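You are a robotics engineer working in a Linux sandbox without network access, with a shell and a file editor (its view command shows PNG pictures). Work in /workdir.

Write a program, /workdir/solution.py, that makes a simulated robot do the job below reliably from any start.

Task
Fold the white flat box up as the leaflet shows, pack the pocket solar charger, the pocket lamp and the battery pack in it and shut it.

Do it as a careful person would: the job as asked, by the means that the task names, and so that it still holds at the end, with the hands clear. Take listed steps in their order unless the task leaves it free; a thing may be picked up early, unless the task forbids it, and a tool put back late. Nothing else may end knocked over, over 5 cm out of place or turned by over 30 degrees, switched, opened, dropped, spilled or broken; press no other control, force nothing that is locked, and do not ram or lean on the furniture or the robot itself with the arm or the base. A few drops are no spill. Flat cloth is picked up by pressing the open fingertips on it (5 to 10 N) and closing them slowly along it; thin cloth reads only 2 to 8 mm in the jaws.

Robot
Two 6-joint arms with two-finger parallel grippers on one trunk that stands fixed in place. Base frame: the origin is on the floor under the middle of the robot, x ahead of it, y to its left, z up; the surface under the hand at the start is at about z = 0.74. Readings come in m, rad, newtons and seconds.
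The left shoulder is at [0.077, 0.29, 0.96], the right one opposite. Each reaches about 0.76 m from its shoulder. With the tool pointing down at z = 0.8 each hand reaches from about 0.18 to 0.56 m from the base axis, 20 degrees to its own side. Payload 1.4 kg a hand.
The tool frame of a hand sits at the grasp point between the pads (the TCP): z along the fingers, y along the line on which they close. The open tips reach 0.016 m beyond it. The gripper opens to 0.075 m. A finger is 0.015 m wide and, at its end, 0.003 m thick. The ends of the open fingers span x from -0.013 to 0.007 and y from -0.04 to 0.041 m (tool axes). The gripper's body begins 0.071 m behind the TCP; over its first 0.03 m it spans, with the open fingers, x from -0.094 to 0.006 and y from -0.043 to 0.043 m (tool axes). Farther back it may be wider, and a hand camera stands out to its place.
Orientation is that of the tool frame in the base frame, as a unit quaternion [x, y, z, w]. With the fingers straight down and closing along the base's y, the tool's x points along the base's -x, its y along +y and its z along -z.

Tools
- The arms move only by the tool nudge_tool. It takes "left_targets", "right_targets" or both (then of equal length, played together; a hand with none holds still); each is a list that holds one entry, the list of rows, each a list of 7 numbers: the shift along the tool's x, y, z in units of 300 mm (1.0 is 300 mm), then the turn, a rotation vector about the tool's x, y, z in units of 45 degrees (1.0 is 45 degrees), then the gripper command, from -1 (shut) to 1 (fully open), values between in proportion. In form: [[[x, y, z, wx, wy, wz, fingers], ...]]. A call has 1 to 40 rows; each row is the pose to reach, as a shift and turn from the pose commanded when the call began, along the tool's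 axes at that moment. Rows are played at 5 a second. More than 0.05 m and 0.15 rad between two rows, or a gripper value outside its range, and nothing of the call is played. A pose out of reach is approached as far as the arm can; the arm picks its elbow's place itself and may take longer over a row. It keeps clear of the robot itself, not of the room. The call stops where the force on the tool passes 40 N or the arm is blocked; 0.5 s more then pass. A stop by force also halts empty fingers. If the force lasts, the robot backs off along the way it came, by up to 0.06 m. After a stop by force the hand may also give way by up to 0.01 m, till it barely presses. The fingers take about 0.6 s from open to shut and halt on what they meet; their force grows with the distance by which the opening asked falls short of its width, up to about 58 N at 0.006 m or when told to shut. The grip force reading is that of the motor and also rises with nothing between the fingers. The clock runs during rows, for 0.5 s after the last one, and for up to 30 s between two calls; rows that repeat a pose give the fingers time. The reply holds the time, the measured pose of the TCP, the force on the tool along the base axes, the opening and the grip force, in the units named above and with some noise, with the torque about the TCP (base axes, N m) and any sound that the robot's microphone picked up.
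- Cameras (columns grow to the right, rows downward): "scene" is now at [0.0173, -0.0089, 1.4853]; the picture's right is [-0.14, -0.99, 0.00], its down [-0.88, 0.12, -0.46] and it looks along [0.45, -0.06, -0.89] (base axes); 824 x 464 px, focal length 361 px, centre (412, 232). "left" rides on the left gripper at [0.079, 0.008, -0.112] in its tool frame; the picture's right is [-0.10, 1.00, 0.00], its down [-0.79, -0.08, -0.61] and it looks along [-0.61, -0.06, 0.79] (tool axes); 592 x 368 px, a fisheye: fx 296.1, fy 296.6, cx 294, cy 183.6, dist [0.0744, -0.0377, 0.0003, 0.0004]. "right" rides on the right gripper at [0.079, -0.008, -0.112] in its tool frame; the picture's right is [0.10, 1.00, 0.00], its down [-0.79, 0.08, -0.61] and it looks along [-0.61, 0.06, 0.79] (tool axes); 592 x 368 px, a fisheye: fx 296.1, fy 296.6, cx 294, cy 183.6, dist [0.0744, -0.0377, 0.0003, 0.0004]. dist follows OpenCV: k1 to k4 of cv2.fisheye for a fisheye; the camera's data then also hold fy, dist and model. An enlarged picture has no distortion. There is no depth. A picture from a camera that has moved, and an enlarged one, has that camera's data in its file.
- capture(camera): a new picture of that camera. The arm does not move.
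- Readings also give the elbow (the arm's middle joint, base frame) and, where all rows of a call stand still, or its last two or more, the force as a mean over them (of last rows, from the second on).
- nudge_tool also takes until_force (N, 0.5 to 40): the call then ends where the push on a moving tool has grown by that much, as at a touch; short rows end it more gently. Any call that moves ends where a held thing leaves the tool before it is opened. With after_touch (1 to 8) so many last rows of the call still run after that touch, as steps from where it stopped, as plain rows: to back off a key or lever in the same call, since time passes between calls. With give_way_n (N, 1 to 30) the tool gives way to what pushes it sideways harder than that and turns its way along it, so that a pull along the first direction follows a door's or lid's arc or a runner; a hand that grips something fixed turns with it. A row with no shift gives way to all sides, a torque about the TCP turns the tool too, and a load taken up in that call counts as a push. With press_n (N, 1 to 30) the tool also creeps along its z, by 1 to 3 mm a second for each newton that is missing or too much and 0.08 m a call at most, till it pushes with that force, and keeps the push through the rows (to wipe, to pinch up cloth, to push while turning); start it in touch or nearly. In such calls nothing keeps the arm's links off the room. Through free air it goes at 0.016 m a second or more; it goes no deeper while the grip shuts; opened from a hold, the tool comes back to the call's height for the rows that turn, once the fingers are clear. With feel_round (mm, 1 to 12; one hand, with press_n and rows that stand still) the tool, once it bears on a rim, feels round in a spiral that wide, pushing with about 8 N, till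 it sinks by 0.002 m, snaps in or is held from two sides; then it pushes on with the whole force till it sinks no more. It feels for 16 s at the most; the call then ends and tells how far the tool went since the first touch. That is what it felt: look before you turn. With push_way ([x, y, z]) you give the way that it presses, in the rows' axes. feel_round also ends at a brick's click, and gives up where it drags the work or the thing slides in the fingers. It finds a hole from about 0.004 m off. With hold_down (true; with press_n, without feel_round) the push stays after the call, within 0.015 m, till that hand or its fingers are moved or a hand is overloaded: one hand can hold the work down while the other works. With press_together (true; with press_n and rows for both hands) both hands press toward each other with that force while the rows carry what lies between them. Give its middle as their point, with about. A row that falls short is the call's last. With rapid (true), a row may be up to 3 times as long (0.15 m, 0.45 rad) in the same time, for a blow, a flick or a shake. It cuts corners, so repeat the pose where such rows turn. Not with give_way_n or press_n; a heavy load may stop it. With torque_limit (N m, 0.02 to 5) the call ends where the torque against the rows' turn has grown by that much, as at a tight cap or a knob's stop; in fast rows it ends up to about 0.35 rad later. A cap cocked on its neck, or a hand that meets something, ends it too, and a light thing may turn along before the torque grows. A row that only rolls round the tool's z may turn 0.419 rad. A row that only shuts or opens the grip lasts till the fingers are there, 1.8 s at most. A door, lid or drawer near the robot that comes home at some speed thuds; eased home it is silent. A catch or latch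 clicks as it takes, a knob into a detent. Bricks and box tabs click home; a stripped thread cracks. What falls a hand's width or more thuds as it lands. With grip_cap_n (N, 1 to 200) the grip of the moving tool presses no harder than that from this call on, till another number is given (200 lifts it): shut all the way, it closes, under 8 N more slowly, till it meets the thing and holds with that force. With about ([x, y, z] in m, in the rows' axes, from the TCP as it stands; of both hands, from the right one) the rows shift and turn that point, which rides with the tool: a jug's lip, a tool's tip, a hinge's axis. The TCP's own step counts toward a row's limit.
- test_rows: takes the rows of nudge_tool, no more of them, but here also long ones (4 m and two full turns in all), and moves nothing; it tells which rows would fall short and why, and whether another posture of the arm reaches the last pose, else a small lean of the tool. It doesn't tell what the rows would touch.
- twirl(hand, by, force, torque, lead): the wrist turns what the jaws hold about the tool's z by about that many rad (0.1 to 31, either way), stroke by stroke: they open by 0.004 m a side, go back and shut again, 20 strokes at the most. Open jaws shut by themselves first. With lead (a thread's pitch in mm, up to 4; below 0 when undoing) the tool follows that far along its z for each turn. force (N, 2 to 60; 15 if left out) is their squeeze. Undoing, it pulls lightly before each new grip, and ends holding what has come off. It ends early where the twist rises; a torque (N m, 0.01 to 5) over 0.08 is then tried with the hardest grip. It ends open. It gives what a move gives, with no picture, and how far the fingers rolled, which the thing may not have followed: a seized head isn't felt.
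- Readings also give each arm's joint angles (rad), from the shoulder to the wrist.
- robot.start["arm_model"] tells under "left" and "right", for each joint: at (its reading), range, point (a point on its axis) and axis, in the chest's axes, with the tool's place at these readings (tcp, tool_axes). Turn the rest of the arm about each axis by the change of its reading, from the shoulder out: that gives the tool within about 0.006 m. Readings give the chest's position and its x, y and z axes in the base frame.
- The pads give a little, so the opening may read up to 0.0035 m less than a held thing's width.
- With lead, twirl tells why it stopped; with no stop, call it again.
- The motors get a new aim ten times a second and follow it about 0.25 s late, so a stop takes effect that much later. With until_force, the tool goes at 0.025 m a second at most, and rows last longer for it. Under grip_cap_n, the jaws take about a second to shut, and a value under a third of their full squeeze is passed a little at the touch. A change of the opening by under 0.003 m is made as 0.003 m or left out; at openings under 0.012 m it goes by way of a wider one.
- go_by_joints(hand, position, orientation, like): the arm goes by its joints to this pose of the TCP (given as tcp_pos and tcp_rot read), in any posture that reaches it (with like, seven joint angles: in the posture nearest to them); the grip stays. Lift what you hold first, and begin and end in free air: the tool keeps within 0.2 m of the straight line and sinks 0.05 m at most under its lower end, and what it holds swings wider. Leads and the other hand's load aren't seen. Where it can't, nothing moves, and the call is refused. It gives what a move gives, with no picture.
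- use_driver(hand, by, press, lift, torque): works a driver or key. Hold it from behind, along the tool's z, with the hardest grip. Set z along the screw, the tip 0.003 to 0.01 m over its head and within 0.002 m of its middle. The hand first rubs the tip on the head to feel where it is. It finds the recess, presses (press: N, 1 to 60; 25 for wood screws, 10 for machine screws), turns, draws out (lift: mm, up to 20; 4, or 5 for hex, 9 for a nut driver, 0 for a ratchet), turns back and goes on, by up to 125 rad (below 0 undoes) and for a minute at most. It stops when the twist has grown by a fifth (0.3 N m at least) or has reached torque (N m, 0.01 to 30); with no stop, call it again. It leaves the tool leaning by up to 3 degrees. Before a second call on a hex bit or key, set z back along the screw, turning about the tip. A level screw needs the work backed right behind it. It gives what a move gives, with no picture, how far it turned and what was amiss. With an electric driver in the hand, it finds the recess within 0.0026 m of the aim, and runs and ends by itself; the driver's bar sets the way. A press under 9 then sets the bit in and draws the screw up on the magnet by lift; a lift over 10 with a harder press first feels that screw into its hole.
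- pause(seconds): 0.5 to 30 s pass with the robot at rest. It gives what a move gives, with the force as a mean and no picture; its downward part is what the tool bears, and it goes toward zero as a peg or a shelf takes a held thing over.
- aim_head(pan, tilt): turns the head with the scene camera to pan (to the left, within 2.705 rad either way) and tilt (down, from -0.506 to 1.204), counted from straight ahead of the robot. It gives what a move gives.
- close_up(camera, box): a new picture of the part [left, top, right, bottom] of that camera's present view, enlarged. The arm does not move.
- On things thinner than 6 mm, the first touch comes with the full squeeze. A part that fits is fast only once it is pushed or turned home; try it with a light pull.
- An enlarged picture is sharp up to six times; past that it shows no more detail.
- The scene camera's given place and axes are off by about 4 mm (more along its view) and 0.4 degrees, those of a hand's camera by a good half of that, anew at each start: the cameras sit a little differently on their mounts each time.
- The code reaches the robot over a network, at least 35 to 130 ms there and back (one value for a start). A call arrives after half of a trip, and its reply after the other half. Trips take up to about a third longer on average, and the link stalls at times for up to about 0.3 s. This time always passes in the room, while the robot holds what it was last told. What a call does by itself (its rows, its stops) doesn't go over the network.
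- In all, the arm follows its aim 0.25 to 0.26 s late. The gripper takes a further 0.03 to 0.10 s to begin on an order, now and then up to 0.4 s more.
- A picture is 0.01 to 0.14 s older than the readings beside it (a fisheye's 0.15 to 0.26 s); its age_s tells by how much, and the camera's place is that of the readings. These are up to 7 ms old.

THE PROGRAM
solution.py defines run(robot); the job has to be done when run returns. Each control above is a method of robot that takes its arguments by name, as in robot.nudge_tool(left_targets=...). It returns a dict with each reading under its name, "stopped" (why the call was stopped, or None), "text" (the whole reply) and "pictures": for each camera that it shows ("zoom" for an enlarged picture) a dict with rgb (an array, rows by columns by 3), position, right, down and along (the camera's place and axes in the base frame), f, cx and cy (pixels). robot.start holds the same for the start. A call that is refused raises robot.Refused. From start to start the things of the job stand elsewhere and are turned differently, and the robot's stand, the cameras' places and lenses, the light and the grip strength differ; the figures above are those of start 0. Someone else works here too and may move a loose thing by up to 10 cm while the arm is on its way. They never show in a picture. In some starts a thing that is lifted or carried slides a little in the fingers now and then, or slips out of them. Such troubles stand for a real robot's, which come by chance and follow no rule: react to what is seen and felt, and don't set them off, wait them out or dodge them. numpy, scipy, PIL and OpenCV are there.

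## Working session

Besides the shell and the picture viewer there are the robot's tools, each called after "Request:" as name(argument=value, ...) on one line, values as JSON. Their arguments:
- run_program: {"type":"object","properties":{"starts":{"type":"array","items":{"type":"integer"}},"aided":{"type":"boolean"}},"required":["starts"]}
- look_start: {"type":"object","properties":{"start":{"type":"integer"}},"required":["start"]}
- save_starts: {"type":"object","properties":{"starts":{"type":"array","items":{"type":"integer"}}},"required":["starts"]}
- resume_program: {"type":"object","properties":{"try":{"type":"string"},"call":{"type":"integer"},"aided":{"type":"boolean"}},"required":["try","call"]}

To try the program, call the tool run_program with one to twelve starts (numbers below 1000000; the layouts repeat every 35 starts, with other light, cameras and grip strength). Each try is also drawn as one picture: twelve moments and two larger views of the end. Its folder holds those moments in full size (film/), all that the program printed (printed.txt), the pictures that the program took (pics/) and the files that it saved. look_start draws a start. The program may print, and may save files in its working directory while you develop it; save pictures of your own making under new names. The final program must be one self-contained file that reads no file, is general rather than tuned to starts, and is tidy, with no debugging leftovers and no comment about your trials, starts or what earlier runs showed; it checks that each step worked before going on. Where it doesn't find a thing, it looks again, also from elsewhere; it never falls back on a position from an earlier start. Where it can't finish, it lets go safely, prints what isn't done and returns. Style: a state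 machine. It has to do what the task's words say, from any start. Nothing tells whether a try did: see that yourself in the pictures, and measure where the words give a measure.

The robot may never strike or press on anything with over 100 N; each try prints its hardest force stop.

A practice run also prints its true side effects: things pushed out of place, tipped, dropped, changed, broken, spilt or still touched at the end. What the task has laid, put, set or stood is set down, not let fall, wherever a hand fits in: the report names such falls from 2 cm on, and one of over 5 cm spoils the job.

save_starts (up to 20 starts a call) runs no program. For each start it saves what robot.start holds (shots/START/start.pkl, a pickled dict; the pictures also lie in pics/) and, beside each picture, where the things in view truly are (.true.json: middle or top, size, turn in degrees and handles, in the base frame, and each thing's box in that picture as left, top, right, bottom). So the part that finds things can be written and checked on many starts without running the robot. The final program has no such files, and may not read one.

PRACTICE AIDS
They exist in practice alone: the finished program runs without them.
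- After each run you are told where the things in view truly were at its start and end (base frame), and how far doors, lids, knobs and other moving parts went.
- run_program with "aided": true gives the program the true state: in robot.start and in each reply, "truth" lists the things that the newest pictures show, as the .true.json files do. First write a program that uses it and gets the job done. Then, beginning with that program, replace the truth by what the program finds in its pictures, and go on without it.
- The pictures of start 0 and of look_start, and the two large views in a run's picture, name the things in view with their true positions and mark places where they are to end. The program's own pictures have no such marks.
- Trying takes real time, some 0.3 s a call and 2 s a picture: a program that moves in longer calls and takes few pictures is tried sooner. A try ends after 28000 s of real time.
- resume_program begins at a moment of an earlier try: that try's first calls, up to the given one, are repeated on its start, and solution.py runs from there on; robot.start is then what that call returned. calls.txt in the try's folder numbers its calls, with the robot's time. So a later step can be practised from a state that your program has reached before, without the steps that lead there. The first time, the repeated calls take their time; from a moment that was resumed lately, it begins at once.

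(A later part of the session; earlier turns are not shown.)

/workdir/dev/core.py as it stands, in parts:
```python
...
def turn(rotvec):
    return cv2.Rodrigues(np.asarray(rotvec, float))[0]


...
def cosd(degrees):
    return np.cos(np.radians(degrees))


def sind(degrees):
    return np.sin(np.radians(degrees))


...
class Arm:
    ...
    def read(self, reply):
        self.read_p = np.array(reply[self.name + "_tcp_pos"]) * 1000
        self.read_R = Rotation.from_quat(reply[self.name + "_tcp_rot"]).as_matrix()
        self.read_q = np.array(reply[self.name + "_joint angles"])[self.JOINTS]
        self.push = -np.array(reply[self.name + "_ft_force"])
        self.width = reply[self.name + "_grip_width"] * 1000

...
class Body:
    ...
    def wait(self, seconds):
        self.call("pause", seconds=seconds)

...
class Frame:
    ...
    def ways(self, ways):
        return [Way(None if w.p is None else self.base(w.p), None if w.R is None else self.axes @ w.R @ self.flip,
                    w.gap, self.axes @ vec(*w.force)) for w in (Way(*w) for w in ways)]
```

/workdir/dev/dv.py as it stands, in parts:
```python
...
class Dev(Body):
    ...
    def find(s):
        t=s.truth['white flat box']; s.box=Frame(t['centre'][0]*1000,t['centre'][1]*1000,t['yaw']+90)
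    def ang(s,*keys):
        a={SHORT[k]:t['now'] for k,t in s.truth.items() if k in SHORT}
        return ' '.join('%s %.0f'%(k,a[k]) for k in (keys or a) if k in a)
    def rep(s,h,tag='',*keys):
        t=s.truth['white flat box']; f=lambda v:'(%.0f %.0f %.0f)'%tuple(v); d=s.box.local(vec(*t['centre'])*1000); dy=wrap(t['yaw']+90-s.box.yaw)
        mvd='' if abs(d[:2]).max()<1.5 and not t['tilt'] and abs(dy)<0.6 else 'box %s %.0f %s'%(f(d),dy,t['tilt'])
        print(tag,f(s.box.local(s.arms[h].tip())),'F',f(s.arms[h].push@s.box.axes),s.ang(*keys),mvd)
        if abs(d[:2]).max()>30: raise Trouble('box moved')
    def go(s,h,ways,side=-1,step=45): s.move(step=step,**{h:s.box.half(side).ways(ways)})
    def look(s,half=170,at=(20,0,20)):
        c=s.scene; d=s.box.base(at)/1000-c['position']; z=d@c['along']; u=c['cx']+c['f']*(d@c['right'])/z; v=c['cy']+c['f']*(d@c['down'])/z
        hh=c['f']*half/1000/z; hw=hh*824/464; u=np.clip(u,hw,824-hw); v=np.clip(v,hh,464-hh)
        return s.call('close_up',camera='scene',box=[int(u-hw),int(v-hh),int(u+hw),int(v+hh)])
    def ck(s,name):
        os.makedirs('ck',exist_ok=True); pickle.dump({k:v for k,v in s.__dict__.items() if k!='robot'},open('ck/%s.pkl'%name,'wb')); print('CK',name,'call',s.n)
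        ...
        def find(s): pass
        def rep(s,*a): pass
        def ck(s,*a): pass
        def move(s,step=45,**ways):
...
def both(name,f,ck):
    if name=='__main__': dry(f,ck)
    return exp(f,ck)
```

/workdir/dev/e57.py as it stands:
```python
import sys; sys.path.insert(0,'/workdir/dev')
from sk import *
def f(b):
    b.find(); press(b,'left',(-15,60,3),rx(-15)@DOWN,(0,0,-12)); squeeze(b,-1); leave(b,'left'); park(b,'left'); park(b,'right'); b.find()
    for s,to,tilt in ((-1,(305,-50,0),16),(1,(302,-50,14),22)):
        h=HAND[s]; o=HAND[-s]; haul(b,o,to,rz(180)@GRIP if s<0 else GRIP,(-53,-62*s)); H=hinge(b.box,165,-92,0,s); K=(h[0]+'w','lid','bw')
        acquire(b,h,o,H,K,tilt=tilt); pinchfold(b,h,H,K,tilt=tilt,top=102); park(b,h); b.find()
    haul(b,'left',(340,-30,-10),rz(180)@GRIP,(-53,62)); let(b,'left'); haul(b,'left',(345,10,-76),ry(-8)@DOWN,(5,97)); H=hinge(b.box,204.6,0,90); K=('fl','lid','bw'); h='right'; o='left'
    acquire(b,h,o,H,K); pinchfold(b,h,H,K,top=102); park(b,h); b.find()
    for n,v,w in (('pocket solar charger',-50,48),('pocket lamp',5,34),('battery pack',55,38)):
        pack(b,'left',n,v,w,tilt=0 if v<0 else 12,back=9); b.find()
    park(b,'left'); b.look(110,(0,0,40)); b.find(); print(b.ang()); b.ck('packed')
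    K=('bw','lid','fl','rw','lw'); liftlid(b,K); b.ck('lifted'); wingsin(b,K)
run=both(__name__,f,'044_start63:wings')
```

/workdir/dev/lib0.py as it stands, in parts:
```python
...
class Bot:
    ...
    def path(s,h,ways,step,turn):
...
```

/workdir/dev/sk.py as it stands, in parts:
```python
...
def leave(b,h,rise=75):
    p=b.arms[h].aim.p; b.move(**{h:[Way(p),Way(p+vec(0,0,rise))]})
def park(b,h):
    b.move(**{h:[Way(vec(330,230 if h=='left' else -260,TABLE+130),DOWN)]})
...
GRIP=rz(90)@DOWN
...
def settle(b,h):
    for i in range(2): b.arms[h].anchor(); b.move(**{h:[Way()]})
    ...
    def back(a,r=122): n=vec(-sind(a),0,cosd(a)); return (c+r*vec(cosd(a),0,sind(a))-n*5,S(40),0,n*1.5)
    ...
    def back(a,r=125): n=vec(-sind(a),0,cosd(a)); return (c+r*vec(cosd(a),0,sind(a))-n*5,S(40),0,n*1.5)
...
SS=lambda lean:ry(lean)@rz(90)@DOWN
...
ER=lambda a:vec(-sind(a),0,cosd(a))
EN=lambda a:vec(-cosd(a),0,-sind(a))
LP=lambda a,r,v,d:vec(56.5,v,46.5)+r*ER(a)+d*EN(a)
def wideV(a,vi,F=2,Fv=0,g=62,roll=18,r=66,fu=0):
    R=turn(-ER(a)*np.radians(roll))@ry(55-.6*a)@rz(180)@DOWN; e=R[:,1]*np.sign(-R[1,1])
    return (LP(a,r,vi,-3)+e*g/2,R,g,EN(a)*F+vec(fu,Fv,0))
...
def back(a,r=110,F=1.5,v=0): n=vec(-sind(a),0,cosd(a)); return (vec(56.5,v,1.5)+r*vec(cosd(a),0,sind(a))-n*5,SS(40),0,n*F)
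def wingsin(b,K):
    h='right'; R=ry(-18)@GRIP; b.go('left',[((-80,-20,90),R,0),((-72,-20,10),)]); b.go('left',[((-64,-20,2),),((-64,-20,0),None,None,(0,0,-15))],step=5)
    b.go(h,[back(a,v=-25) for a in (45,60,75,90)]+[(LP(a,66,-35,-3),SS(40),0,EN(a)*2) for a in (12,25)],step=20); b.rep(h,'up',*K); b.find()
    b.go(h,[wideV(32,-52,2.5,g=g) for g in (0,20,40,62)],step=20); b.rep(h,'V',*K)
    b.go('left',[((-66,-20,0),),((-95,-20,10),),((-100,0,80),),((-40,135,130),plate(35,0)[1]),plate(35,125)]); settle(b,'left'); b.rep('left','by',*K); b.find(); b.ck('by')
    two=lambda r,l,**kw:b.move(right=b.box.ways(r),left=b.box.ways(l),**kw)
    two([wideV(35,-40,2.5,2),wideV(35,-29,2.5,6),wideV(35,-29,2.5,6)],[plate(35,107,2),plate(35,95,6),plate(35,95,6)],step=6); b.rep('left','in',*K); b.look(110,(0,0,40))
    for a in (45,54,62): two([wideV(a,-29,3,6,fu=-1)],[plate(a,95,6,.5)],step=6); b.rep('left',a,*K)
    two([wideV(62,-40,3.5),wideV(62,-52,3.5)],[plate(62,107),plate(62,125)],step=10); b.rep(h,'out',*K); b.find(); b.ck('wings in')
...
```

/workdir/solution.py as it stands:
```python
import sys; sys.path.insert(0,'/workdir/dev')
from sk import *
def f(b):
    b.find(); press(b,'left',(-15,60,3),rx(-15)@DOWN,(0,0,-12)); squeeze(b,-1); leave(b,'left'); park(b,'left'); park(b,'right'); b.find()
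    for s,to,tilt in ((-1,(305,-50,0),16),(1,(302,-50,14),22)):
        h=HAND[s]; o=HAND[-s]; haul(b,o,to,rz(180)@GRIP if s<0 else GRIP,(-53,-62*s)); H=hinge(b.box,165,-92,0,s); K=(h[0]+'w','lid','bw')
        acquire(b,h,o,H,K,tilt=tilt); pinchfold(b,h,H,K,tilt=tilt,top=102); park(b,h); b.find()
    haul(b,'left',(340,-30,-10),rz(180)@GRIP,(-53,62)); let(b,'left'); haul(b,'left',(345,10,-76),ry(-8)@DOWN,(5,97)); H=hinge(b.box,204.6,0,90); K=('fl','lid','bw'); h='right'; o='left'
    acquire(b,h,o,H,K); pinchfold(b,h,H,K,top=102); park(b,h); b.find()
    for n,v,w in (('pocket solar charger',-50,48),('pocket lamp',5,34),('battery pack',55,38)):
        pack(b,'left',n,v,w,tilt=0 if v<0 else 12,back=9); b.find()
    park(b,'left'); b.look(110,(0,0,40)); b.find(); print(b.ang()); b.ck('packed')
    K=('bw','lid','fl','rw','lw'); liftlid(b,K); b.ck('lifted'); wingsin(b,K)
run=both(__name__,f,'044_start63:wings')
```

```bash
cd /workdir; cat >> dev/sk.py <<'EOF'
def plate(a,v,Fv=0,F=0,roll=14): return (LP(a,62,v,18),turn(ER(a)*np.radians(-roll))@ry(-22)@DOWN,0,EN(a)*F+vec(0,-Fv,0))
EOF
sed -i 's/(345,10,-76)/(368,10,-76)/' dev/e57.py; sed -i 's/wingsin(b,K)$/wingsin(b,K); tuck4(b,K)/' dev/e57.py; python3 dev/e57.py; python3 - <<'EOF'
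import sys; sys.path.insert(0,'dev')
from sk import *
print(plate(35,0)[1]); print(wideV(35,0)[1])
EOF
```

```text
grip 60.0
[-0.9  0.5 -0.9]
pocket solar charger [-164.2  -30.2    8. ] -104.0
grip 60.0
[-0.9  0.5 -0.9]
pocket lamp [-145.8   68.3    9. ] 76.0
  ! call 279 left margin 3 x 339 [546.1 105.2 844. ] [ 21.1  62.2  36.7  77.3 101.6  91.7]
grip 60.0
[-0.9  0.5 -0.9]
battery pack [-62. 202.   9.] 144.0
fw 89 wt 91 iw 88 rfe 90 rs 89 lfe 90 bw -0 ls 92 rbe 74 lbe 98 lid 0 rw 0 lw 0 fl 0
  ! call 310 arms 15
  ! call 311 arms 17
  ! call 312 arms 20
  ! call 313 arms 16
  ! call 320 arms 24
  ! call 321 arms 22
  ! call 322 arms 20
  ! call 325 right margin 59 x 175 [246.8 -26.9 744.3] [-63.9  33.9 115.7  26.5  83.9  40.5]
fw 89 wt 91 iw 88 rfe 90 rs 89 lfe 90 bw -0 ls 92 rbe 74 lbe 98 lid 0 rw 0 lw 0 fl 0
dry end 329 seconds 239.8
[[-0.9  0.2  0.4]
 [ 0.2  1.   0.1]
 [-0.4  0.1 -0.9]]
[[ 0.8 -0.3 -0.5]
 [-0.1 -1.   0.3]
 [-0.6 -0.2 -0.8]]
```

```bash
cd /workdir; sed -i '$ s/np.radians(-roll)/np.radians(roll)/' dev/sk.py; sed -i '$ s/roll=14/roll=8/' dev/sk.py; python3 dev/e57.py | grep '!'; python3 - <<'EOF'
import sys; sys.path.insert(0,'dev')
from sk import *
print(plate(35,0)[1].round(2).tolist())
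EOF
```

```text
  ! call 279 left margin 3 x 339 [546.1 105.2 844. ] [ 21.1  62.2  36.7  77.3 101.6  91.7]
  ! call 320 arms 24
  ! call 321 arms 22
  ! call 322 arms 20
  ! call 325 right margin 59 x 175 [246.8 -26.9 744.3] [-63.9  33.9 115.7  26.5  83.9  40.5]
[[-0.92, -0.11, 0.38], [-0.14, 0.99, -0.03], [-0.37, -0.08, -0.93]]
```

```bash
cd /workdir; sed -i '$ s/roll=8/roll=18/' dev/sk.py; python3 dev/e57.py | grep '!'; cp dev/e57.py solution.py
```

```text
  ! call 279 left margin 3 x 339 [546.1 105.2 844. ] [ 21.1  62.2  36.7  77.3 101.6  91.7]
  ! call 320 arms 24
  ! call 321 arms 22
  ! call 322 arms 20
  ! call 325 right margin 59 x 175 [246.8 -26.9 744.3] [-63.9  33.9 115.7  26.5  83.9  40.5]
```

Request:
resume_program(try="044_start63", call=193, aided=true)

```text
start 63: the program ran to its end; ended at 670 s after 130 calls; force stops 1, the hardest at 40 N; side effects: pk box lid is still touched; pk box flap is still touched; picture: runs/075_start63/film.png
truly, at the start (base frame, m): white flat box middle [0.378, -0.088, 0.741], turned -90.0 degrees; pocket solar charger middle [0.356, 0.105, 0.748], turned 56.0 degrees; white flat box inside top [0.38, -0.088, 0.743], turned -90.0 degrees; pocket lamp middle [0.453, 0.107, 0.749], turned -126.0 degrees; battery pack middle [0.548, 0.113, 0.749], turned -26.0 degrees; white flat box front wall middle [0.299, -0.088, 0.741], turned to -0.0 degrees (shut 90.0, open 0.0); white flat box wall top middle [0.273, -0.088, 0.741], turned to -0.0 degrees (shut 90.0, open 0.0); white flat box inner wall middle [0.248, -0.088, 0.741], turned to -0.0 degrees (shut 90.0, open 0.0); white flat box right front ear middle [0.297, -0.207, 0.741], turned to -0.0 degrees (shut 90.0, open 0.0);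 white flat box right side middle [0.378, -0.207, 0.741], turned to 0.0 degrees (shut 90.0, open 0.0); white flat box left front ear middle [0.297, 0.031, 0.741], turned to -0.0 degrees (shut 90.0, open 0.0); white flat box back wall middle [0.458, -0.088, 0.741], turned to -0.0 degrees (shut 90.0, open 0.0); white flat box left side middle [0.378, 0.031, 0.741], turned to 0.0 degrees (shut 90.0, open 0.0); white flat box right back ear middle [0.457, -0.207, 0.741], turned to 0.0 degrees (shut 90.0, open 0.0); white flat box left back ear middle [0.457, 0.031, 0.741], turned to 0.0 degrees (shut 90.0, open 0.0); white flat box lid middle [0.532, -0.088, 0.741], turned to -0.0 degrees (shut 90.0, open 0.0)
truly, at the end (base frame, m): white flat box middle [0.321, 0.042, 0.741], turned 142.0 degrees; pocket solar charger middle [0.274, 0.063, 0.751], turned -38.0 degrees; white flat box inside top [0.32, 0.04, 0.743], turned 142.0 degrees; pocket lamp middle [0.319, 0.027, 0.752], turned 143.0 degrees; battery pack middle [0.36, 0.001, 0.752], turned 142.0 degrees; white flat box lid middle [0.304, 0.019, 0.83], turned to 31.1 degrees (shut 90.0, open 0.0); white flat box left lid wing middle [0.391, -0.034, 0.825], turned to 56.2 degrees (shut 90.0, open 0.0); white flat box left front ear middle [0.408, 0.041, 0.764], turned to 89.6 degrees (shut 90.0, open 0.0); white flat box left side middle [0.397, -0.018, 0.764], turned to 89.4 degrees (shut 90.0, open 0.0); white flat box lid flap middle [0.332, 0.055, 0.875], turned to 55.8 degrees (shut 90.0, open 0.0); white flat box back wall middle [0.286, -0.002, 0.764], turned to 90.7 degrees (shut 90.0, open 0.0); white flat box wall top middle [0.355, 0.084, 0.787], turned to 87.4 degrees (shut 90.0, open 0.0); white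 flat box right lid wing middle [0.232, 0.092, 0.825], turned to 55.4 degrees (shut 90.0, open 0.0); white flat box right back ear middle [0.234, 0.045, 0.763], turned to 93.9 degrees (shut 90.0, open 0.0); white flat box inner wall middle [0.352, 0.081, 0.765], turned to 91.7 degrees (shut 90.0, open 0.0); white flat box left back ear middle [0.346, -0.042, 0.764], turned to 97.2 degrees (shut 90.0, open 0.0)
truly, parts that move: white flat box front wall turns from 90 (shut) to 0 (open) degrees: -0 at the start, -0 to 90.5 on the way, 89.3 at the end; white flat box wall top turns from 90 (shut) to 0 (open) degrees: -0 at the start, -0 to 91.2 on the way, 87.4 at the end; white flat box inner wall turns from 90 (shut) to 0 (open) degrees: -0 at the start, -0 to 92.1 on the way, 91.7 at the end; white flat box right front ear turns from 90 (shut) to 0 (open) degrees: -0 at the start, -0 to 89.9 on the way, 89.6 at the end; white flat box right side turns from 90 (shut) to 0 (open) degrees: 0 at the start, 0 to 91.7 on the way, 91.5 at the end; white flat box left front ear turns from 90 (shut) to 0 (open) degrees: -0 at the start, -0 to 89.9 on the way, 89.6 at the end; white flat box back wall turns from 90 (shut) to 0 (open) degrees: -0 at the start, -4.3 to 90.8 on the way, 90.7 at the end; white flat box left side turns from 90 (shut) to 0 (open) degrees: 0 at the start, 0 to 91.7 on the way, 89.4 at the end
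sq w22 (26 -88 23) F (-2 -1 0) rbe 154 rs 92 
off (46 -86 88) F (0 -1 0) rbe 90 rs 92 
hauled (-52 59 31) F (-0 -2 -1) wt 91 box (2 2 2) 1 0
in (166 -101 24) F (-2 0 -0) rw 0 lid -0 bw -0 box (-3 1 27) -1 0
w2.2 (165 -101 26) F (-1 -1 -1) rw 48 lid 1 bw -0 box (-5 2 26) 0 1
rp16 w2.2 (168 -89 17) F (3 1 -2) rw 89 lid -3 bw -0 box (-4 1 4) 1 1
top (167 -85 17) F (1 0 -1) rw 102 lid -3 bw -0 box (-3 4 5) 0 1
off (164 -111 55) F (-2 -0 1) rw 56 lid -0 bw -0 box (-5 -4 2) 2 0
hauled (-55 -62 27) F (1 1 1) wt 90 box (-2 0 3) -1 0
 STOP 229 stopped in row 4 (left hand): the force on the tool passed its limit at 40 N (the readings
in (164 105 22) F (0 -1 -1) lw 0 lid -0 bw -0 box (0 1 33) 1 0
w2.2 (166 100 26) F (0 1 -2) lw 47 lid 2 bw -0 box (-2 1 32) 0 1
rp13 w2.0 (165 93 14) F (1 -0 -1) lw 90 lid -4 bw -0 box (-3 2 9) 0 0
top (165 90 14) F (1 -2 -2) lw 102 lid -4 bw -0 box (-1 -1 8) 1 0
off (164 112 52) F (1 1 0) lw 56 lid 0 bw -0 box (-4 6 2) -2 0
hauled (-50 61 28) F (1 -2 0) wt 89 box (2 -1 3) 0 0
hauled (7 98 31) F (1 2 -0) wt 88 box (0 0 3) 0 1
in (215 0 24) F (-1 -1 0) fl 1 lid 0 bw -0 box (-1 -3 29) 0 2
w2.4 (213 1 28) F (-1 -1 -0) fl 49 lid 3 bw -4 box (-2 -1 25) 0 1
rp15 w2.4 (203 -1 16) F (1 -0 -1) fl 89 lid 0 bw -0 box (-3 -2 2) -1 1
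top (198 -0 16) F (1 -1 -2) fl 100 lid 0 bw -0 box (-4 -3 2) 0 0
off (226 -1 56) F (0 -0 1) fl 55 lid 0 bw -0 box (-3 -3 2) -1 0
grip 47.199999999999996
[ 2.3 -1.3  0.9]
pocket solar charger [ 11.1 -49.8  11. ] -180.0
grip 33.2
[ 0.4 -0.1  0.8]
pocket lamp [12.3  4.3 12. ] 0.0
grip 37.6
[-0.8 -1.2  1.2]
battery pack [ 9.  52.3 12. ] -1.0
fw 89 wt 88 iw 91 rfe 90 rs 92 lfe 90 bw 0 ls 90 rbe 90 lbe 97 lid 0 rw 56 lw 56 fl 55
CK packed call 295
raised (46 1 110) F (-1 -1 -0) bw 91 lid 9 fl 55 rw 55 lw 56 
CK lifted call 309
up (32 -36 104) F (-2 -0 -1) bw 91 lid 11 fl 55 rw 55 lw 56 box (-9 -4 2) -5 0
V (16 -74 102) F (-2 -2 -2) bw 91 lid 28 fl 55 rw 55 lw 56 box (5 -29 1) -23 0
by (7 126 86) F (-1 -2 0) bw 91 lid 28 fl 55 rw 55 lw 56 box (5 -29 1) -23 0
CK by call 316
in (3 58 85) F (-0 -3 -1) bw 87 lid 20 fl 57 rw 55 lw 56 box (-28 -16 1) -23 0
45 (-7 60 79) F (0 -1 -1) bw 91 lid 22 fl 56 rw 55 lw 56 box (-29 -16 1) -23 0
54 (-15 61 70) F (1 -1 -0) bw 91 lid 27 fl 58 rw 55 lw 56 box (-29 -16 1) -23 0
62 (-20 63 62) F (2 -2 0) bw 91 lid 31 fl 60 rw 55 lw 56 box (-29 -17 1) -23 0
TROUBLE at call 322 , approached as far as the arm can: row 1 (row 1: the arm would meet the other arm; short by 0.021 m and 0.07 rad)
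```

```bash
cd /workdir; cat >> dev/sk.py <<'EOF'
def tuck5(b,K,s=17,top=102,Fm=4):
    h='right'; go=lambda w,**kw:b.go(h,w,**kw); R=ry(-48)@rz(90)@DOWN; d=lambda a:vec(cosd(a),0,sind(a))
    def lid(a,f=2.5,r=66,fu=0): n=vec(-cosd(a),0,-sind(a)); return (vec(56.5-r*sind(a),0,46.5+r*cosd(a))-n*1,SS(25),0,n*f+vec(fu,0,0))
    def flap(a,th,F,off=3): n=d(a+th+180); return (vec(56.5,0,46.5)+103*d(a+90)+s*d(a+90+th)-n*off,R,0,n*F)
    b.find(); go([lid(62,3)],step=10); b.rep(h,62,*K)
    b.go('left',[((-110,0,110),R,0),flap(62,55,0,20)])
    for th,F in ((62,0),(80,2),(95,3),(top,Fm)): b.go('left',[flap(62,th,F)],step=5); b.rep('left',th,*K)
    for a in (68,74,79):
        b.move(step=5,right=b.box.ways([lid(a,4,66,-1.5)]),left=b.box.ways([flap(a,top,Fm)])); b.rep('left',a,*K)
    b.go('left',[((-80,0,64),)]); b.rep('left','away',*K)
    for F in (6,15): go([lid(90,F,72)],step=10); b.rep(h,'F%d'%F,*K)
    b.wait(5); go([lid(90,0),((-10,0,120),)],step=15); b.rep(h,'off',*K); leave(b,'left'); park(b,'left'); park(b,h); b.wait(10); b.look(110,(0,0,40)); print(b.ang()); b.ck('shut')
EOF
cat > dev/e58.py <<'EOF'
import sys; sys.path.insert(0,'/workdir/dev')
from sk import *
def f(b):
    tuck5(b,('bw','lid','fl'))
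run=both(__name__,f,'073_start63:swept')
EOF
python3 dev/e58.py | grep '!'; cp dev/e58.py solution.py; tail -22 runs/074_start63/printed.txt
```

```text
  ! call 390 arms 28
  ! call 391 arms 29
  ! call 392 arms 29
62 (3 -2 74) F (-3 0 -1) bw 91 lid 58 fl 62 box (-6 -0 1) 0 0
62 (-51 1 89) F (0 1 -2) bw 91 lid 58 fl 71 box (-6 -0 1) 0 0
80 (-47 0 84) F (2 -1 -4) bw 91 lid 58 fl 92 box (-6 -0 1) 0 0
95 (-44 -1 79) F (2 1 -1) bw 90 lid 59 fl 107 box (-6 -0 1) 0 0
110 (-37 -1 80) F (4 0 2) bw 90 lid 59 fl 128 box (-6 -0 1) 0 0
68 (-39 0 72) F (3 0 -1) bw 91 lid 62 fl 133 box (-6 -0 1) 0 0
74 (-40 -0 63) F (4 1 1) bw 90 lid 69 fl 136 box (-6 -0 1) 0 0
79 (-41 -0 54) F (3 1 1) bw 90 lid 75 fl 138 box (-6 -0 1) 0 0
away (-84 2 65) F (-1 -1 1) bw 91 lid 74 fl 99 box (-6 -0 1) 0 0
F6 (-6 -2 42) F (-2 2 -6) bw 91 lid 93 fl 87 box (-6 -0 1) 0 0
F15 (-4 -1 40) F (-1 -1 -14) bw 91 lid 93 fl 87 box (-6 -0 1) 0 0
off (-10 -1 119) F (-0 -0 0) bw 74 lid 60 fl 79 box (-6 -0 1) 0 0
fw 89 wt 87 iw 92 rfe 90 rs 92 lfe 90 bw 52 ls 91 rbe 89 lbe 89 lid 55 rw 98 lw 93 fl 79
CK shut call 402
```

Request:
resume_program(try="073_start63", call=383, aided=true)

```text
start 63: the program ran to its end; ended at 836 s after 19 calls; force stops 0; side effects: none; picture: runs/076_start63/film.png
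truly, at the start (base frame, m): white flat box middle [0.378, -0.088, 0.741], turned -90.0 degrees; pocket solar charger middle [0.356, 0.105, 0.748], turned 56.0 degrees; white flat box inside top [0.38, -0.088, 0.743], turned -90.0 degrees; pocket lamp middle [0.453, 0.107, 0.749], turned -126.0 degrees; battery pack middle [0.548, 0.113, 0.749], turned -26.0 degrees; white flat box front wall middle [0.299, -0.088, 0.741], turned to -0.0 degrees (shut 90.0, open 0.0); white flat box wall top middle [0.273, -0.088, 0.741], turned to -0.0 degrees (shut 90.0, open 0.0); white flat box inner wall middle [0.248, -0.088, 0.741], turned to -0.0 degrees (shut 90.0, open 0.0); white flat box right front ear middle [0.297, -0.207, 0.741], turned to -0.0 degrees (shut 90.0, open 0.0); white flat box right side middle [0.378, -0.207, 0.741], turned to 0.0 degrees (shut 90.0, open 0.0); white flat box left front ear middle [0.297, 0.031, 0.741], turned to -0.0 degrees (shut 90.0, open 0.0); white flat box back wall middle [0.458, -0.088, 0.741], turned to -0.0 degrees (shut 90.0, open 0.0); white flat box left side middle [0.378, 0.031, 0.741], turned to 0.0 degrees (shut 90.0, open 0.0); white flat box right back ear middle [0.457, -0.207, 0.741], turned to 0.0 degrees (shut 90.0, open 0.0); white flat box left back ear middle [0.457, 0.031, 0.741], turned to 0.0 degrees (shut 90.0, open 0.0); white flat box lid middle [0.532, -0.088, 0.741], turned to -0.0 degrees (shut 90.0, open 0.0)
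truly, at the end (base frame, m): white flat box middle [0.355, 0.034, 0.741], turned -173.0 degrees; pocket solar charger middle [0.307, 0.015, 0.751], turned 8.0 degrees; white flat box inside top [0.355, 0.033, 0.743], turned -173.0 degrees; pocket lamp middle [0.359, 0.024, 0.752], turned -173.0 degrees; battery pack middle [0.409, 0.03, 0.752], turned -174.0 degrees; white flat box wall top middle [0.348, 0.087, 0.787], turned to 87.4 degrees (shut 90.0, open 0.0); white flat box front wall middle [0.348, 0.091, 0.764], turned to 89.4 degrees (shut 90.0, open 0.0); white flat box inner wall middle [0.349, 0.084, 0.765], turned to 91.7 degrees (shut 90.0, open 0.0); white flat box lid flap middle [0.359, -0.001, 0.873], turned to 78.9 degrees (shut 90.0, open 0.0); white flat box lid middle [0.364, -0.034, 0.826], turned to 55.1 degrees (shut 90.0, open 0.0); white flat box right lid wing middle [0.272, -0.029, 0.824], turned to 97.6 degrees (shut 90.0, open 0.0); white flat box right side middle [0.26, 0.022, 0.764], turned to 91.5 degrees (shut 90.0, open 0.0); white flat box left side middle [0.45, 0.046, 0.764], turned to 90.9 degrees (shut 90.0, open 0.0); white flat box back wall middle [0.364, -0.036, 0.759], turned to 52.1 degrees (shut 90.0, open 0.0); white flat box right back ear middle [0.292, -0.028, 0.763], turned to 89.2 degrees (shut 90.0, open 0.0); white flat box left lid wing middle [0.452, -0.007, 0.824], turned to 92.5 degrees (shut 90.0, open 0.0)
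truly, parts that move: white flat box front wall turns from 90 (shut) to 0 (open) degrees: -0 at the start, -0 to 89.4 on the way, 89.4 at the end; white flat box wall top turns from 90 (shut) to 0 (open) degrees: -0 at the start, -0 to 87.4 on the way, 87.4 at the end; white flat box inner wall turns from 90 (shut) to 0 (open) degrees: -0 at the start, -0 to 91.7 on the way, 91.7 at the end; white flat box right front ear turns from 90 (shut) to 0 (open) degrees: -0 at the start, -0 to -0 on the way, -0 at the end; white flat box right side turns from 90 (shut) to 0 (open) degrees: 0 at the start, 0 to 91.5 on the way, 91.5 at the end; white flat box left front ear turns from 90 (shut) to 0 (open) degrees: -0 at the start, -0 to -0 on the way, -0 at the end; white flat box back wall turns from 90 (shut) to 0 (open) degrees: -0 at the start, -0 to 90.7 on the way, 52.1 at the end; white flat box left side turns from 90 (shut) to 0 (open) degrees: 0 at the start, 0 to 90.9 on the way, 90.9 at the end
62 (3 -2 74) F (-3 0 -1) bw 91 lid 58 fl 62 box (-6 -0 1) 0 0
62 (-51 0 90) F (1 0 -1) bw 91 lid 58 fl 70 box (-6 -0 1) 0 0
80 (-47 0 85) F (2 -1 -2) bw 91 lid 58 fl 91 box (-6 -0 1) 0 0
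95 (-45 -1 79) F (3 1 -1) bw 90 lid 59 fl 104 box (-6 -0 1) 0 0
102 (-42 -0 80) F (3 0 -1) bw 90 lid 59 fl 114 box (-6 -0 1) 0 0
68 (-45 1 69) F (2 -1 1) bw 91 lid 65 fl 119 box (-6 -0 1) 0 0
74 (-46 0 59) F (3 0 0) bw 90 lid 71 fl 122 box (-6 -0 1) 0 0
79 (-46 0 50) F (3 -0 1) bw 91 lid 76 fl 124 box (-6 -0 1) 0 0
away (-83 2 65) F (-0 -1 -0) bw 91 lid 76 fl 99 box (-6 -0 1) 0 0
F6 (-6 -2 42) F (-2 1 -5) bw 91 lid 93 fl 87 box (-6 -0 1) 0 0
F15 (-5 -2 40) F (-1 2 -14) bw 91 lid 93 fl 87 box (-6 -0 1) 0 0
off (-9 -1 119) F (-0 1 0) bw 74 lid 60 fl 79 box (-6 -0 1) 0 0
fw 89 wt 87 iw 92 rfe 90 rs 92 lfe 90 bw 52 ls 91 rbe 89 lbe 89 lid 55 rw 98 lw 92 fl 79
CK shut call 402
```

```bash
cd /workdir; cat >> dev/sk.py <<'EOF'
def liftlid2(b,K):
    h='right'; c=vec(56.5,0,1.5); p=vec(-53,66,30); G=rx(-18)@GRIP; up=-G[:,2]
    b.go('left',[(p+up*70,G,28),(p+up*30,)]); settle(b,'left'); b.go('left',[(p,),(p,None,0),(),(),(),(p,G,0,(0,0,-8))]); b.rep('left','w%.1f'%b.arms['left'].width,'wt')
    a0=57; q=vec(204.6+16*cosd(a0),0,1.5+16*sind(a0)); w=lambda a,g:(c+ry(-a)@(q-c),SS(90-a0-a*.6),g,ry(-a)@vec(0,0,1.2*(a>0)))
    b.go(h,[(q+vec(0,0,40)+45*vec(cosd(a0),0,sind(a0)),SS(90-a0),36),(q+32*vec(cosd(a0),0,sind(a0)),)]); settle(b,h); b.go(h,[w(0,36),w(0,0),(),(),()])
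    b.go(h,[w(a,0) for a in (12,24,36,50,50,50,50,36,24,24)]+[w(24,36)]*3+[(w(24,36)[0]+vec(15,0,45),),((250,0,100),SS(30),0),((245,0,25),SS(40)),((175,0,20),)],step=30)
    b.go(h,[back(a,v=-25) for a in (15,30,45,60,75,90)]+[(LP(a,66,-35,-3),SS(40),0,EN(a)*2) for a in (12,25)],step=20); b.rep(h,'up',*K); b.find()
    b.go(h,[wideV(35,-52,2.5,g=g) for g in (0,20,40,62)],step=20); b.rep(h,'V',*K)
    b.go('left',[(p,),(None,None,28),(),(),(p+up*40,),((-50,135,110),plate(35,0)[1],0),plate(35,125)]); settle(b,'left'); b.rep('left','by',*K); b.find(); b.ck('by')
def wingsin2(b,K):
    h='right'; two=lambda r,l,**kw:b.move(right=b.box.ways(r),left=b.box.ways(l),**kw)
    two([wideV(35,-40,2.5,2),wideV(35,-29,2.5,5),wideV(35,-29,2.5,5)],[plate(35,107,2),plate(35,95,5),plate(35,95,5)],step=6); b.rep('left','in',*K); b.look(110,(0,0,40))
    for a in (45,54,62): two([wideV(a,-29,3,5,fu=-1)],[plate(a,95,5,.5)],step=6); b.rep('left',a,*K)
    two([wideV(62,-40,3.5),wideV(62,-52,3.5)],[plate(62,107),plate(62,125)],step=10); b.rep(h,'out',*K); b.find(); b.ck('wings in')
EOF
cat > dev/e59.py <<'EOF'
import sys; sys.path.insert(0,'/workdir/dev')
from sk import *
def f(b):
    K=('bw','lid','fl','rw','lw'); liftlid2(b,K); wingsin2(b,K)
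run=both(__name__,f,'075_start63:packed')
EOF
python3 dev/e59.py | grep '!'; cp dev/e59.py solution.py
```

```text
  ! call 296 left margin 0 x 336 [434.8  71.3 834.4] [23.3 66.4 36.1 88.  78.6 36.9]
```

```bash
cd /workdir; sed -i 's/p=vec(-53,66,30); G=rx(-18)@GRIP/p=vec(-53,76,30); G=rx(-13)@GRIP/' dev/sk.py; python3 dev/e59.py | grep '!'; cp dev/e59.py solution.py
```

```text
(no output)
```

Request:
resume_program(try="075_start63", call=295, aided=true)

```text
start 63: the program ran to its end; ended at 655 s after 20 calls; force stops 1, the hardest at 40 N; side effects: pk box lid is still touched; picture: runs/077_start63/film.png
truly, at the start (base frame, m): white flat box middle [0.378, -0.088, 0.741], turned -90.0 degrees; pocket solar charger middle [0.356, 0.105, 0.748], turned 56.0 degrees; white flat box inside top [0.38, -0.088, 0.743], turned -90.0 degrees; pocket lamp middle [0.453, 0.107, 0.749], turned -126.0 degrees; battery pack middle [0.548, 0.113, 0.749], turned -26.0 degrees; white flat box front wall middle [0.299, -0.088, 0.741], turned to -0.0 degrees (shut 90.0, open 0.0); white flat box wall top middle [0.273, -0.088, 0.741], turned to -0.0 degrees (shut 90.0, open 0.0); white flat box inner wall middle [0.248, -0.088, 0.741], turned to -0.0 degrees (shut 90.0, open 0.0); white flat box right front ear middle [0.297, -0.207, 0.741], turned to -0.0 degrees (shut 90.0, open 0.0); white flat box right side middle [0.378, -0.207, 0.741], turned to 0.0 degrees (shut 90.0, open 0.0); white flat box left front ear middle [0.297, 0.031, 0.741], turned to -0.0 degrees (shut 90.0, open 0.0); white flat box back wall middle [0.458, -0.088, 0.741], turned to -0.0 degrees (shut 90.0, open 0.0); white flat box left side middle [0.378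, 0.031, 0.741], turned to 0.0 degrees (shut 90.0, open 0.0); white flat box right back ear middle [0.457, -0.207, 0.741], turned to 0.0 degrees (shut 90.0, open 0.0); white flat box left back ear middle [0.457, 0.031, 0.741], turned to 0.0 degrees (shut 90.0, open 0.0); white flat box lid middle [0.532, -0.088, 0.741], turned to -0.0 degrees (shut 90.0, open 0.0)
truly, at the end (base frame, m): white flat box middle [0.361, 0.016, 0.741], turned -168.0 degrees; pocket solar charger middle [0.314, -0.005, 0.751], turned 12.0 degrees; white flat box inside top [0.361, 0.014, 0.743], turned -168.0 degrees; pocket lamp middle [0.368, 0.005, 0.752], turned -168.0 degrees; battery pack middle [0.414, 0.018, 0.752], turned -169.0 degrees; white flat box right lid wing middle [0.271, -0.006, 0.8], turned to 89.4 degrees (shut 90.0, open 0.0); white flat box left lid wing middle [0.451, 0.034, 0.8], turned to 89.2 degrees (shut 90.0, open 0.0); white flat box left side middle [0.455, 0.036, 0.764], turned to 91.3 degrees (shut 90.0, open 0.0); white flat box right side middle [0.267, -0.005, 0.764], turned to 91.5 degrees (shut 90.0, open 0.0); white flat box lid middle [0.364, 0.004, 0.813], turned to 58.4 degrees (shut 90.0, open 0.0); white flat box right back ear middle [0.303, -0.051, 0.763], turned to 92.2 degrees (shut 90.0, open 0.0); white flat box left front ear middle [0.415, 0.082, 0.763], turned to 89.6 degrees (shut 90.0, open 0.0); white flat box lid flap middle [0.35, 0.063, 0.832], turned to 54.2 degrees (shut 90.0, open 0.0); white flat box left back ear middle [0.441, -0.018, 0.763], turned to 97.4 degrees (shut 90.0, open 0.0); white flat box wall top middle [0.349, 0.068, 0.787], turned to 86.8 degrees (shut 90.0, open 0.0); white flat box inner wall middle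 [0.35, 0.064, 0.765], turned to 92.3 degrees (shut 90.0, open 0.0)
truly, parts that move: white flat box front wall turns from 90 (shut) to 0 (open) degrees: -0 at the start, -0 to 90.5 on the way, 89.5 at the end; white flat box wall top turns from 90 (shut) to 0 (open) degrees: -0 at the start, -0 to 91.2 on the way, 86.8 at the end; white flat box inner wall turns from 90 (shut) to 0 (open) degrees: -0 at the start, -0 to 92.8 on the way, 92.3 at the end; white flat box right front ear turns from 90 (shut) to 0 (open) degrees: -0 at the start, -0 to 89.9 on the way, 89.6 at the end; white flat box right side turns from 90 (shut) to 0 (open) degrees: 0 at the start, 0 to 91.7 on the way, 91.5 at the end; white flat box left front ear turns from 90 (shut) to 0 (open) degrees: -0 at the start, -0 to 89.9 on the way, 89.6 at the end; white flat box back wall turns from 90 (shut) to 0 (open) degrees: -0 at the start, -4.3 to 90.7 on the way, 90.6 at the end; white flat box left side turns from 90 (shut) to 0 (open) degrees: 0 at the start, 0 to 91.7 on the way, 91.3 at the end
w8.6 (-53 75 33) F (-1 -3 -10) wt 88 box (0 0 1) 1 0
up (34 -36 104) F (-3 2 -0) bw 91 lid 20 fl 55 rw 55 lw 56 
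V (10 -78 98) F (-1 -0 0) bw 91 lid 33 fl 54 rw 56 lw 56 
by (7 125 87) F (2 3 0) bw 91 lid 33 fl 54 rw 56 lw 56 
CK by call 309
in (2 95 84) F (-1 -7 0) bw 91 lid 34 fl 54 rw 100 lw 93 box (-3 -1 1) -1 0
45 (-8 94 74) F (2 -3 0) bw 91 lid 42 fl 54 rw 100 lw 92 box (-3 -1 1) -1 0
54 (-15 93 64) F (2 -4 0) bw 91 lid 50 fl 54 rw 101 lw 92 box (-3 -1 1) -1 0
62 (-21 93 53) F (4 -2 0) bw 91 lid 57 fl 54 rw 101 lw 92 box (-3 -1 1) -1 0
out (-10 -77 72) F (-1 -1 -0) bw 91 lid 58 fl 54 rw 89 lw 89 box (-3 -1 1) -1 0
CK wings in call 315
```

```bash
cd /workdir; cat >> dev/sk.py <<'EOF'
def tuck4(b,K,s=19):
    h='right'; R=ry(-48)@rz(90)@DOWN; d=lambda a:vec(cosd(a),0,sind(a))
    def flap(a,th,F,off=3): n=d(a+th+180); return (vec(56.5,20,46.5)+103*d(a+90)+s*d(a+90+th)-n*off,R,0,n*F)
    b.go('left',[((-60,130,120),),((-110,20,110),R,0),flap(60,50,0,20)])
    for th,F in ((62,0),(80,1.5),(95,2.5),(102,3)): b.go('left',[flap(60,th,F)],step=5); b.rep('left',th,*K)
    for a in (68,74,79):
        b.move(step=5,right=b.box.ways([wideV(a,-52,5,fu=-1.5)]),left=b.box.ways([flap(a-2,100,3)])); b.rep('left',a,*K)
    b.go('left',[((-80,20,64),)]); b.rep('left','away',*K); b.ck('tucked')
    for a,F in ((85,5),(90,8)): b.go(h,[wideV(a,-52,F)],step=10); b.rep(h,'F%d'%F,*K)
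    b.go(h,[wideV(90,-52,0),((0,-85,120),)],step=15); b.rep(h,'off',*K); leave(b,'left'); park(b,'left'); b.wait(10); b.look(110,(0,0,40)); print(b.ang()); b.ck('shut')
EOF
cat > dev/e60.py <<'EOF'
import sys; sys.path.insert(0,'/workdir/dev')
from sk import *
def f(b):
    K=('bw','lid','fl','rw','lw'); tuck4(b,K)
run=both(__name__,f,'077_start63:wings in')
EOF
python3 dev/e60.py | grep '!'; cp dev/e60.py solution.py
```

```text
  ! call 321 arms 26
  ! call 322 arms 24
  ! call 323 arms 21
  ! call 326 right margin 61 x 172 [258.   -2.6 761.9] [-65.6  33.3 112.   27.   80.2  37.4]
  ! call 327 right margin 46 x 174 [275.5  -0.1 865.4] [-64.6  20.  105.9  41.7  77.5  38.6]
```

Request:
resume_program(try="077_start63", call=315, aided=true)

```text
start 63: the program ran to its end; ended at 684 s after 16 calls; force stops 0; side effects: none; picture: runs/078_start63/film.png
truly, at the start (base frame, m): white flat box middle [0.378, -0.088, 0.741], turned -90.0 degrees; pocket solar charger middle [0.356, 0.105, 0.748], turned 56.0 degrees; white flat box inside top [0.38, -0.088, 0.743], turned -90.0 degrees; pocket lamp middle [0.453, 0.107, 0.749], turned -126.0 degrees; battery pack middle [0.548, 0.113, 0.749], turned -26.0 degrees; white flat box front wall middle [0.299, -0.088, 0.741], turned to -0.0 degrees (shut 90.0, open 0.0); white flat box wall top middle [0.273, -0.088, 0.741], turned to -0.0 degrees (shut 90.0, open 0.0); white flat box inner wall middle [0.248, -0.088, 0.741], turned to -0.0 degrees (shut 90.0, open 0.0); white flat box right front ear middle [0.297, -0.207, 0.741], turned to -0.0 degrees (shut 90.0, open 0.0); white flat box right side middle [0.378, -0.207, 0.741], turned to 0.0 degrees (shut 90.0, open 0.0); white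 flat box left front ear middle [0.297, 0.031, 0.741], turned to -0.0 degrees (shut 90.0, open 0.0); white flat box back wall middle [0.458, -0.088, 0.741], turned to -0.0 degrees (shut 90.0, open 0.0); white flat box left side middle [0.378, 0.031, 0.741], turned to 0.0 degrees (shut 90.0, open 0.0); white flat box right back ear middle [0.457, -0.207, 0.741], turned to 0.0 degrees (shut 90.0, open 0.0); white flat box left back ear middle [0.457, 0.031, 0.741], turned to 0.0 degrees (shut 90.0, open 0.0); white flat box lid middle [0.532, -0.088, 0.741], turned to -0.0 degrees (shut 90.0, open 0.0)
truly, at the end (base frame, m): white flat box middle [0.361, 0.015, 0.741], turned -168.0 degrees; pocket solar charger middle [0.314, -0.006, 0.751], turned 12.0 degrees; white flat box inside top [0.361, 0.013, 0.743], turned -168.0 degrees; pocket lamp middle [0.368, 0.004, 0.752], turned -168.0 degrees; battery pack middle [0.414, 0.017, 0.752], turned -169.0 degrees; white flat box right lid wing middle [0.271, -0.005, 0.776], turned to 88.2 degrees (shut 90.0, open 0.0); white flat box right side middle [0.267, -0.005, 0.764], turned to 91.2 degrees (shut 90.0, open 0.0); white flat box lid middle [0.362, 0.01, 0.791], turned to 84.0 degrees (shut 90.0, open 0.0); white flat box right back ear middle [0.303, -0.052, 0.763], turned to 90.0 degrees (shut 90.0, open 0.0); white flat box wall top middle [0.35, 0.067, 0.787], turned to 86.8 degrees (shut 90.0, open 0.0); white flat box lid flap middle [0.348, 0.075, 0.786], turned to 39.1 degrees (shut 90.0, open 0.0); white flat box back wall middle [0.373, -0.04, 0.764], turned to 90.5 degrees (shut 90.0, open 0.0); white flat box front wall middle [0.349, 0.07, 0.764], turned to 89.4 degrees (shut 90.0, open 0.0); white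 flat box left back ear middle [0.441, -0.023, 0.763], turned to 90.1 degrees (shut 90.0, open 0.0); white flat box left lid wing middle [0.452, 0.033, 0.776], turned to 88.1 degrees (shut 90.0, open 0.0); white flat box left side middle [0.455, 0.035, 0.764], turned to 91.1 degrees (shut 90.0, open 0.0)
truly, parts that move: white flat box front wall turns from 90 (shut) to 0 (open) degrees: -0 at the start, -0 to 89.7 on the way, 89.4 at the end; white flat box wall top turns from 90 (shut) to 0 (open) degrees: -0 at the start, -0 to 87.8 on the way, 86.8 at the end; white flat box inner wall turns from 90 (shut) to 0 (open) degrees: -0 at the start, -0 to 92.8 on the way, 92.3 at the end; white flat box right front ear turns from 90 (shut) to 0 (open) degrees: -0 at the start, -0 to -0 on the way, -0 at the end; white flat box right side turns from 90 (shut) to 0 (open) degrees: 0 at the start, 0 to 91.6 on the way, 91.2 at the end; white flat box left front ear turns from 90 (shut) to 0 (open) degrees: -0 at the start, -0 to -0 on the way, -0 at the end; white flat box back wall turns from 90 (shut) to 0 (open) degrees: -0 at the start, -0 to 90.7 on the way, 90.5 at the end; white flat box left side turns from 90 (shut) to 0 (open) degrees: 0 at the start, 0 to 91.4 on the way, 91.1 at the end
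62 (-50 20 90) F (1 0 -1) bw 91 lid 58 fl 59 rw 89 lw 89 
80 (-47 20 85) F (1 -0 -2) bw 91 lid 58 fl 74 rw 89 lw 89 
95 (-43 20 82) F (3 1 -3) bw 88 lid 62 fl 82 rw 89 lw 89 
102 (-42 20 81) F (4 3 -4) bw 88 lid 62 fl 83 rw 89 lw 89 
68 (-46 20 71) F (2 0 -2) bw 88 lid 68 fl 82 rw 89 lw 89 
74 (-47 20 64) F (4 -0 -4) bw 88 lid 72 fl 82 rw 89 lw 89 
79 (-46 20 63) F (7 2 -7) bw 85 lid 76 fl 78 rw 89 lw 89 
away (-81 18 64) F (-1 -0 1) bw 89 lid 75 fl 55 rw 89 lw 89 
CK tucked call 324
F5 (-13 -79 44) F (-1 -0 -2) bw 90 lid 82 fl 51 rw 88 lw 88 
F8 (-12 -78 40) F (-1 1 -8) bw 91 lid 84 fl 37 rw 88 lw 88 
off (1 -84 119) F (0 1 1) bw 90 lid 84 fl 39 rw 88 lw 88 
fw 89 wt 87 iw 92 rfe 90 rs 91 lfe 90 bw 90 ls 91 rbe 90 lbe 90 lid 84 rw 88 lw 88 fl 39
CK shut call 331
```

```bash
cd /workdir; python3 - <<'EOF'
s=open('dev/sk.py').read()
s=s.replace("for th,F in ((62,0),(80,1.5),(95,2.5),(102,3)): b.go('left',[flap(60,th,F)],step=5)","for th,F in ((62,0),(80,2),(100,3.5),(118,4.5)): b.go('left',[flap(60,th,F)],step=5)").replace("left=b.box.ways([flap(a-2,100,3)])","left=b.box.ways([flap(a-2,116,4.5)])").replace("def tuck4(b,K,s=19)","def tuck4(b,K,s=21)")
open('dev/sk.py','w').write(s)
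EOF
```

```text
(no output)
```

Request:
resume_program(try="077_start63", call=315, aided=true)

```text
start 63: the program ran to its end; ended at 685 s after 16 calls; force stops 0; side effects: none; picture: runs/079_start63/film.png
truly, at the start (base frame, m): white flat box middle [0.378, -0.088, 0.741], turned -90.0 degrees; pocket solar charger middle [0.356, 0.105, 0.748], turned 56.0 degrees; white flat box inside top [0.38, -0.088, 0.743], turned -90.0 degrees; pocket lamp middle [0.453, 0.107, 0.749], turned -126.0 degrees; battery pack middle [0.548, 0.113, 0.749], turned -26.0 degrees; white flat box front wall middle [0.299, -0.088, 0.741], turned to -0.0 degrees (shut 90.0, open 0.0); white flat box wall top middle [0.273, -0.088, 0.741], turned to -0.0 degrees (shut 90.0, open 0.0); white flat box inner wall middle [0.248, -0.088, 0.741], turned to -0.0 degrees (shut 90.0, open 0.0); white flat box right front ear middle [0.297, -0.207, 0.741], turned to -0.0 degrees (shut 90.0, open 0.0); white flat box right side middle [0.378, -0.207, 0.741], turned to 0.0 degrees (shut 90.0, open 0.0); white flat box left front ear middle [0.297, 0.031, 0.741], turned to -0.0 degrees (shut 90.0, open 0.0); white flat box back wall middle [0.458, -0.088, 0.741], turned to -0.0 degrees (shut 90.0, open 0.0); white flat box left side middle [0.378, 0.031, 0.741], turned to 0.0 degrees (shut 90.0, open 0.0); white flat box right back ear middle [0.457, -0.207, 0.741], turned to 0.0 degrees (shut 90.0, open 0.0); white flat box left back ear middle [0.457, 0.031, 0.741], turned to 0.0 degrees (shut 90.0, open 0.0); white flat box lid middle [0.532, -0.088, 0.741], turned to -0.0 degrees (shut 90.0, open 0.0)
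truly, at the end (base frame, m): white flat box middle [0.36, 0.007, 0.741], turned -174.0 degrees; pocket solar charger middle [0.311, -0.009, 0.751], turned 6.0 degrees; white flat box inside top [0.36, 0.005, 0.743], turned -174.0 degrees; pocket lamp middle [0.366, -0.005, 0.752], turned -174.0 degrees; battery pack middle [0.413, 0.004, 0.752], turned -175.0 degrees; white flat box right lid wing middle [0.268, -0.005, 0.776], turned to 88.1 degrees (shut 90.0, open 0.0); white flat box right side middle [0.265, -0.004, 0.764], turned to 91.2 degrees (shut 90.0, open 0.0); white flat box lid middle [0.361, 0.002, 0.791], turned to 84.0 degrees (shut 90.0, open 0.0); white flat box right back ear middle [0.296, -0.054, 0.763], turned to 90.0 degrees (shut 90.0, open 0.0); white flat box wall top middle [0.354, 0.06, 0.787], turned to 86.8 degrees (shut 90.0, open 0.0); white flat box lid flap middle [0.353, 0.068, 0.786], turned to 39.1 degrees (shut 90.0, open 0.0); white flat box inner wall middle [0.355, 0.056, 0.765], turned to 92.3 degrees (shut 90.0, open 0.0); white flat box back wall middle [0.367, -0.05, 0.764], turned to 90.5 degrees (shut 90.0, open 0.0); white flat box front wall middle [0.354, 0.063, 0.764], turned to 89.4 degrees (shut 90.0, open 0.0); white flat box left back ear middle [0.436, -0.038, 0.763], turned to 90.1 degrees (shut 90.0, open 0.0); white flat box left lid wing middle [0.452, 0.016, 0.776], turned to 88.1 degrees (shut 90.0, open 0.0)
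truly, parts that move: white flat box front wall turns from 90 (shut) to 0 (open) degrees: -0 at the start, -0 to 89.4 on the way, 89.4 at the end; white flat box wall top turns from 90 (shut) to 0 (open) degrees: -0 at the start, -0 to 86.8 on the way, 86.8 at the end; white flat box inner wall turns from 90 (shut) to 0 (open) degrees: -0 at the start, -0 to 92.3 on the way, 92.3 at the end; white flat box right front ear turns from 90 (shut) to 0 (open) degrees: -0 at the start, -0 to -0 on the way, -0 at the end; white flat box right side turns from 90 (shut) to 0 (open) degrees: 0 at the start, 0 to 91.5 on the way, 91.2 at the end; white flat box left front ear turns from 90 (shut) to 0 (open) degrees: -0 at the start, -0 to -0 on the way, -0 at the end; white flat box back wall turns from 90 (shut) to 0 (open) degrees: -0 at the start, -0 to 90.6 on the way, 90.5 at the end; white flat box left side turns from 90 (shut) to 0 (open) degrees: 0 at the start, 0 to 91.3 on the way, 91.1 at the end
62 (-53 20 89) F (1 0 -1) bw 91 lid 58 fl 60 rw 89 lw 89 
80 (-49 20 83) F (1 0 -2) bw 91 lid 59 fl 75 rw 89 lw 89 
100 (-44 20 78) F (3 1 -2) bw 90 lid 60 fl 90 rw 89 lw 89 
118 (-36 21 79) F (4 1 -2) bw 88 lid 62 fl 91 rw 89 lw 89 box (5 -0 1) -2 0
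68 (-38 22 70) F (4 0 -1) bw 87 lid 68 fl 91 rw 89 lw 89 box (5 -0 1) -2 0
74 (-37 23 65) F (5 1 -3) bw 88 lid 75 fl 75 rw 89 lw 89 box (9 -3 1) -5 0
79 (-36 23 64) F (6 1 -6) bw 85 lid 77 fl 72 rw 89 lw 89 box (9 -3 1) -6 0
away (-81 20 65) F (-0 1 0) bw 90 lid 76 fl 55 rw 89 lw 88 box (10 -3 1) -6 0
CK tucked call 324
F5 (-11 -80 44) F (-1 -0 -4) bw 91 lid 82 fl 50 rw 88 lw 88 box (9 -3 1) -6 0
F8 (-11 -80 39) F (-2 1 -8) bw 91 lid 85 fl 35 rw 88 lw 88 box (9 -3 1) -6 0
off (2 -83 119) F (-1 1 -0) bw 90 lid 84 fl 39 rw 88 lw 88 box (9 -3 1) -6 0
fw 89 wt 87 iw 92 rfe 90 rs 91 lfe 90 bw 90 ls 91 rbe 90 lbe 90 lid 84 rw 88 lw 88 fl 39
CK shut call 331
```

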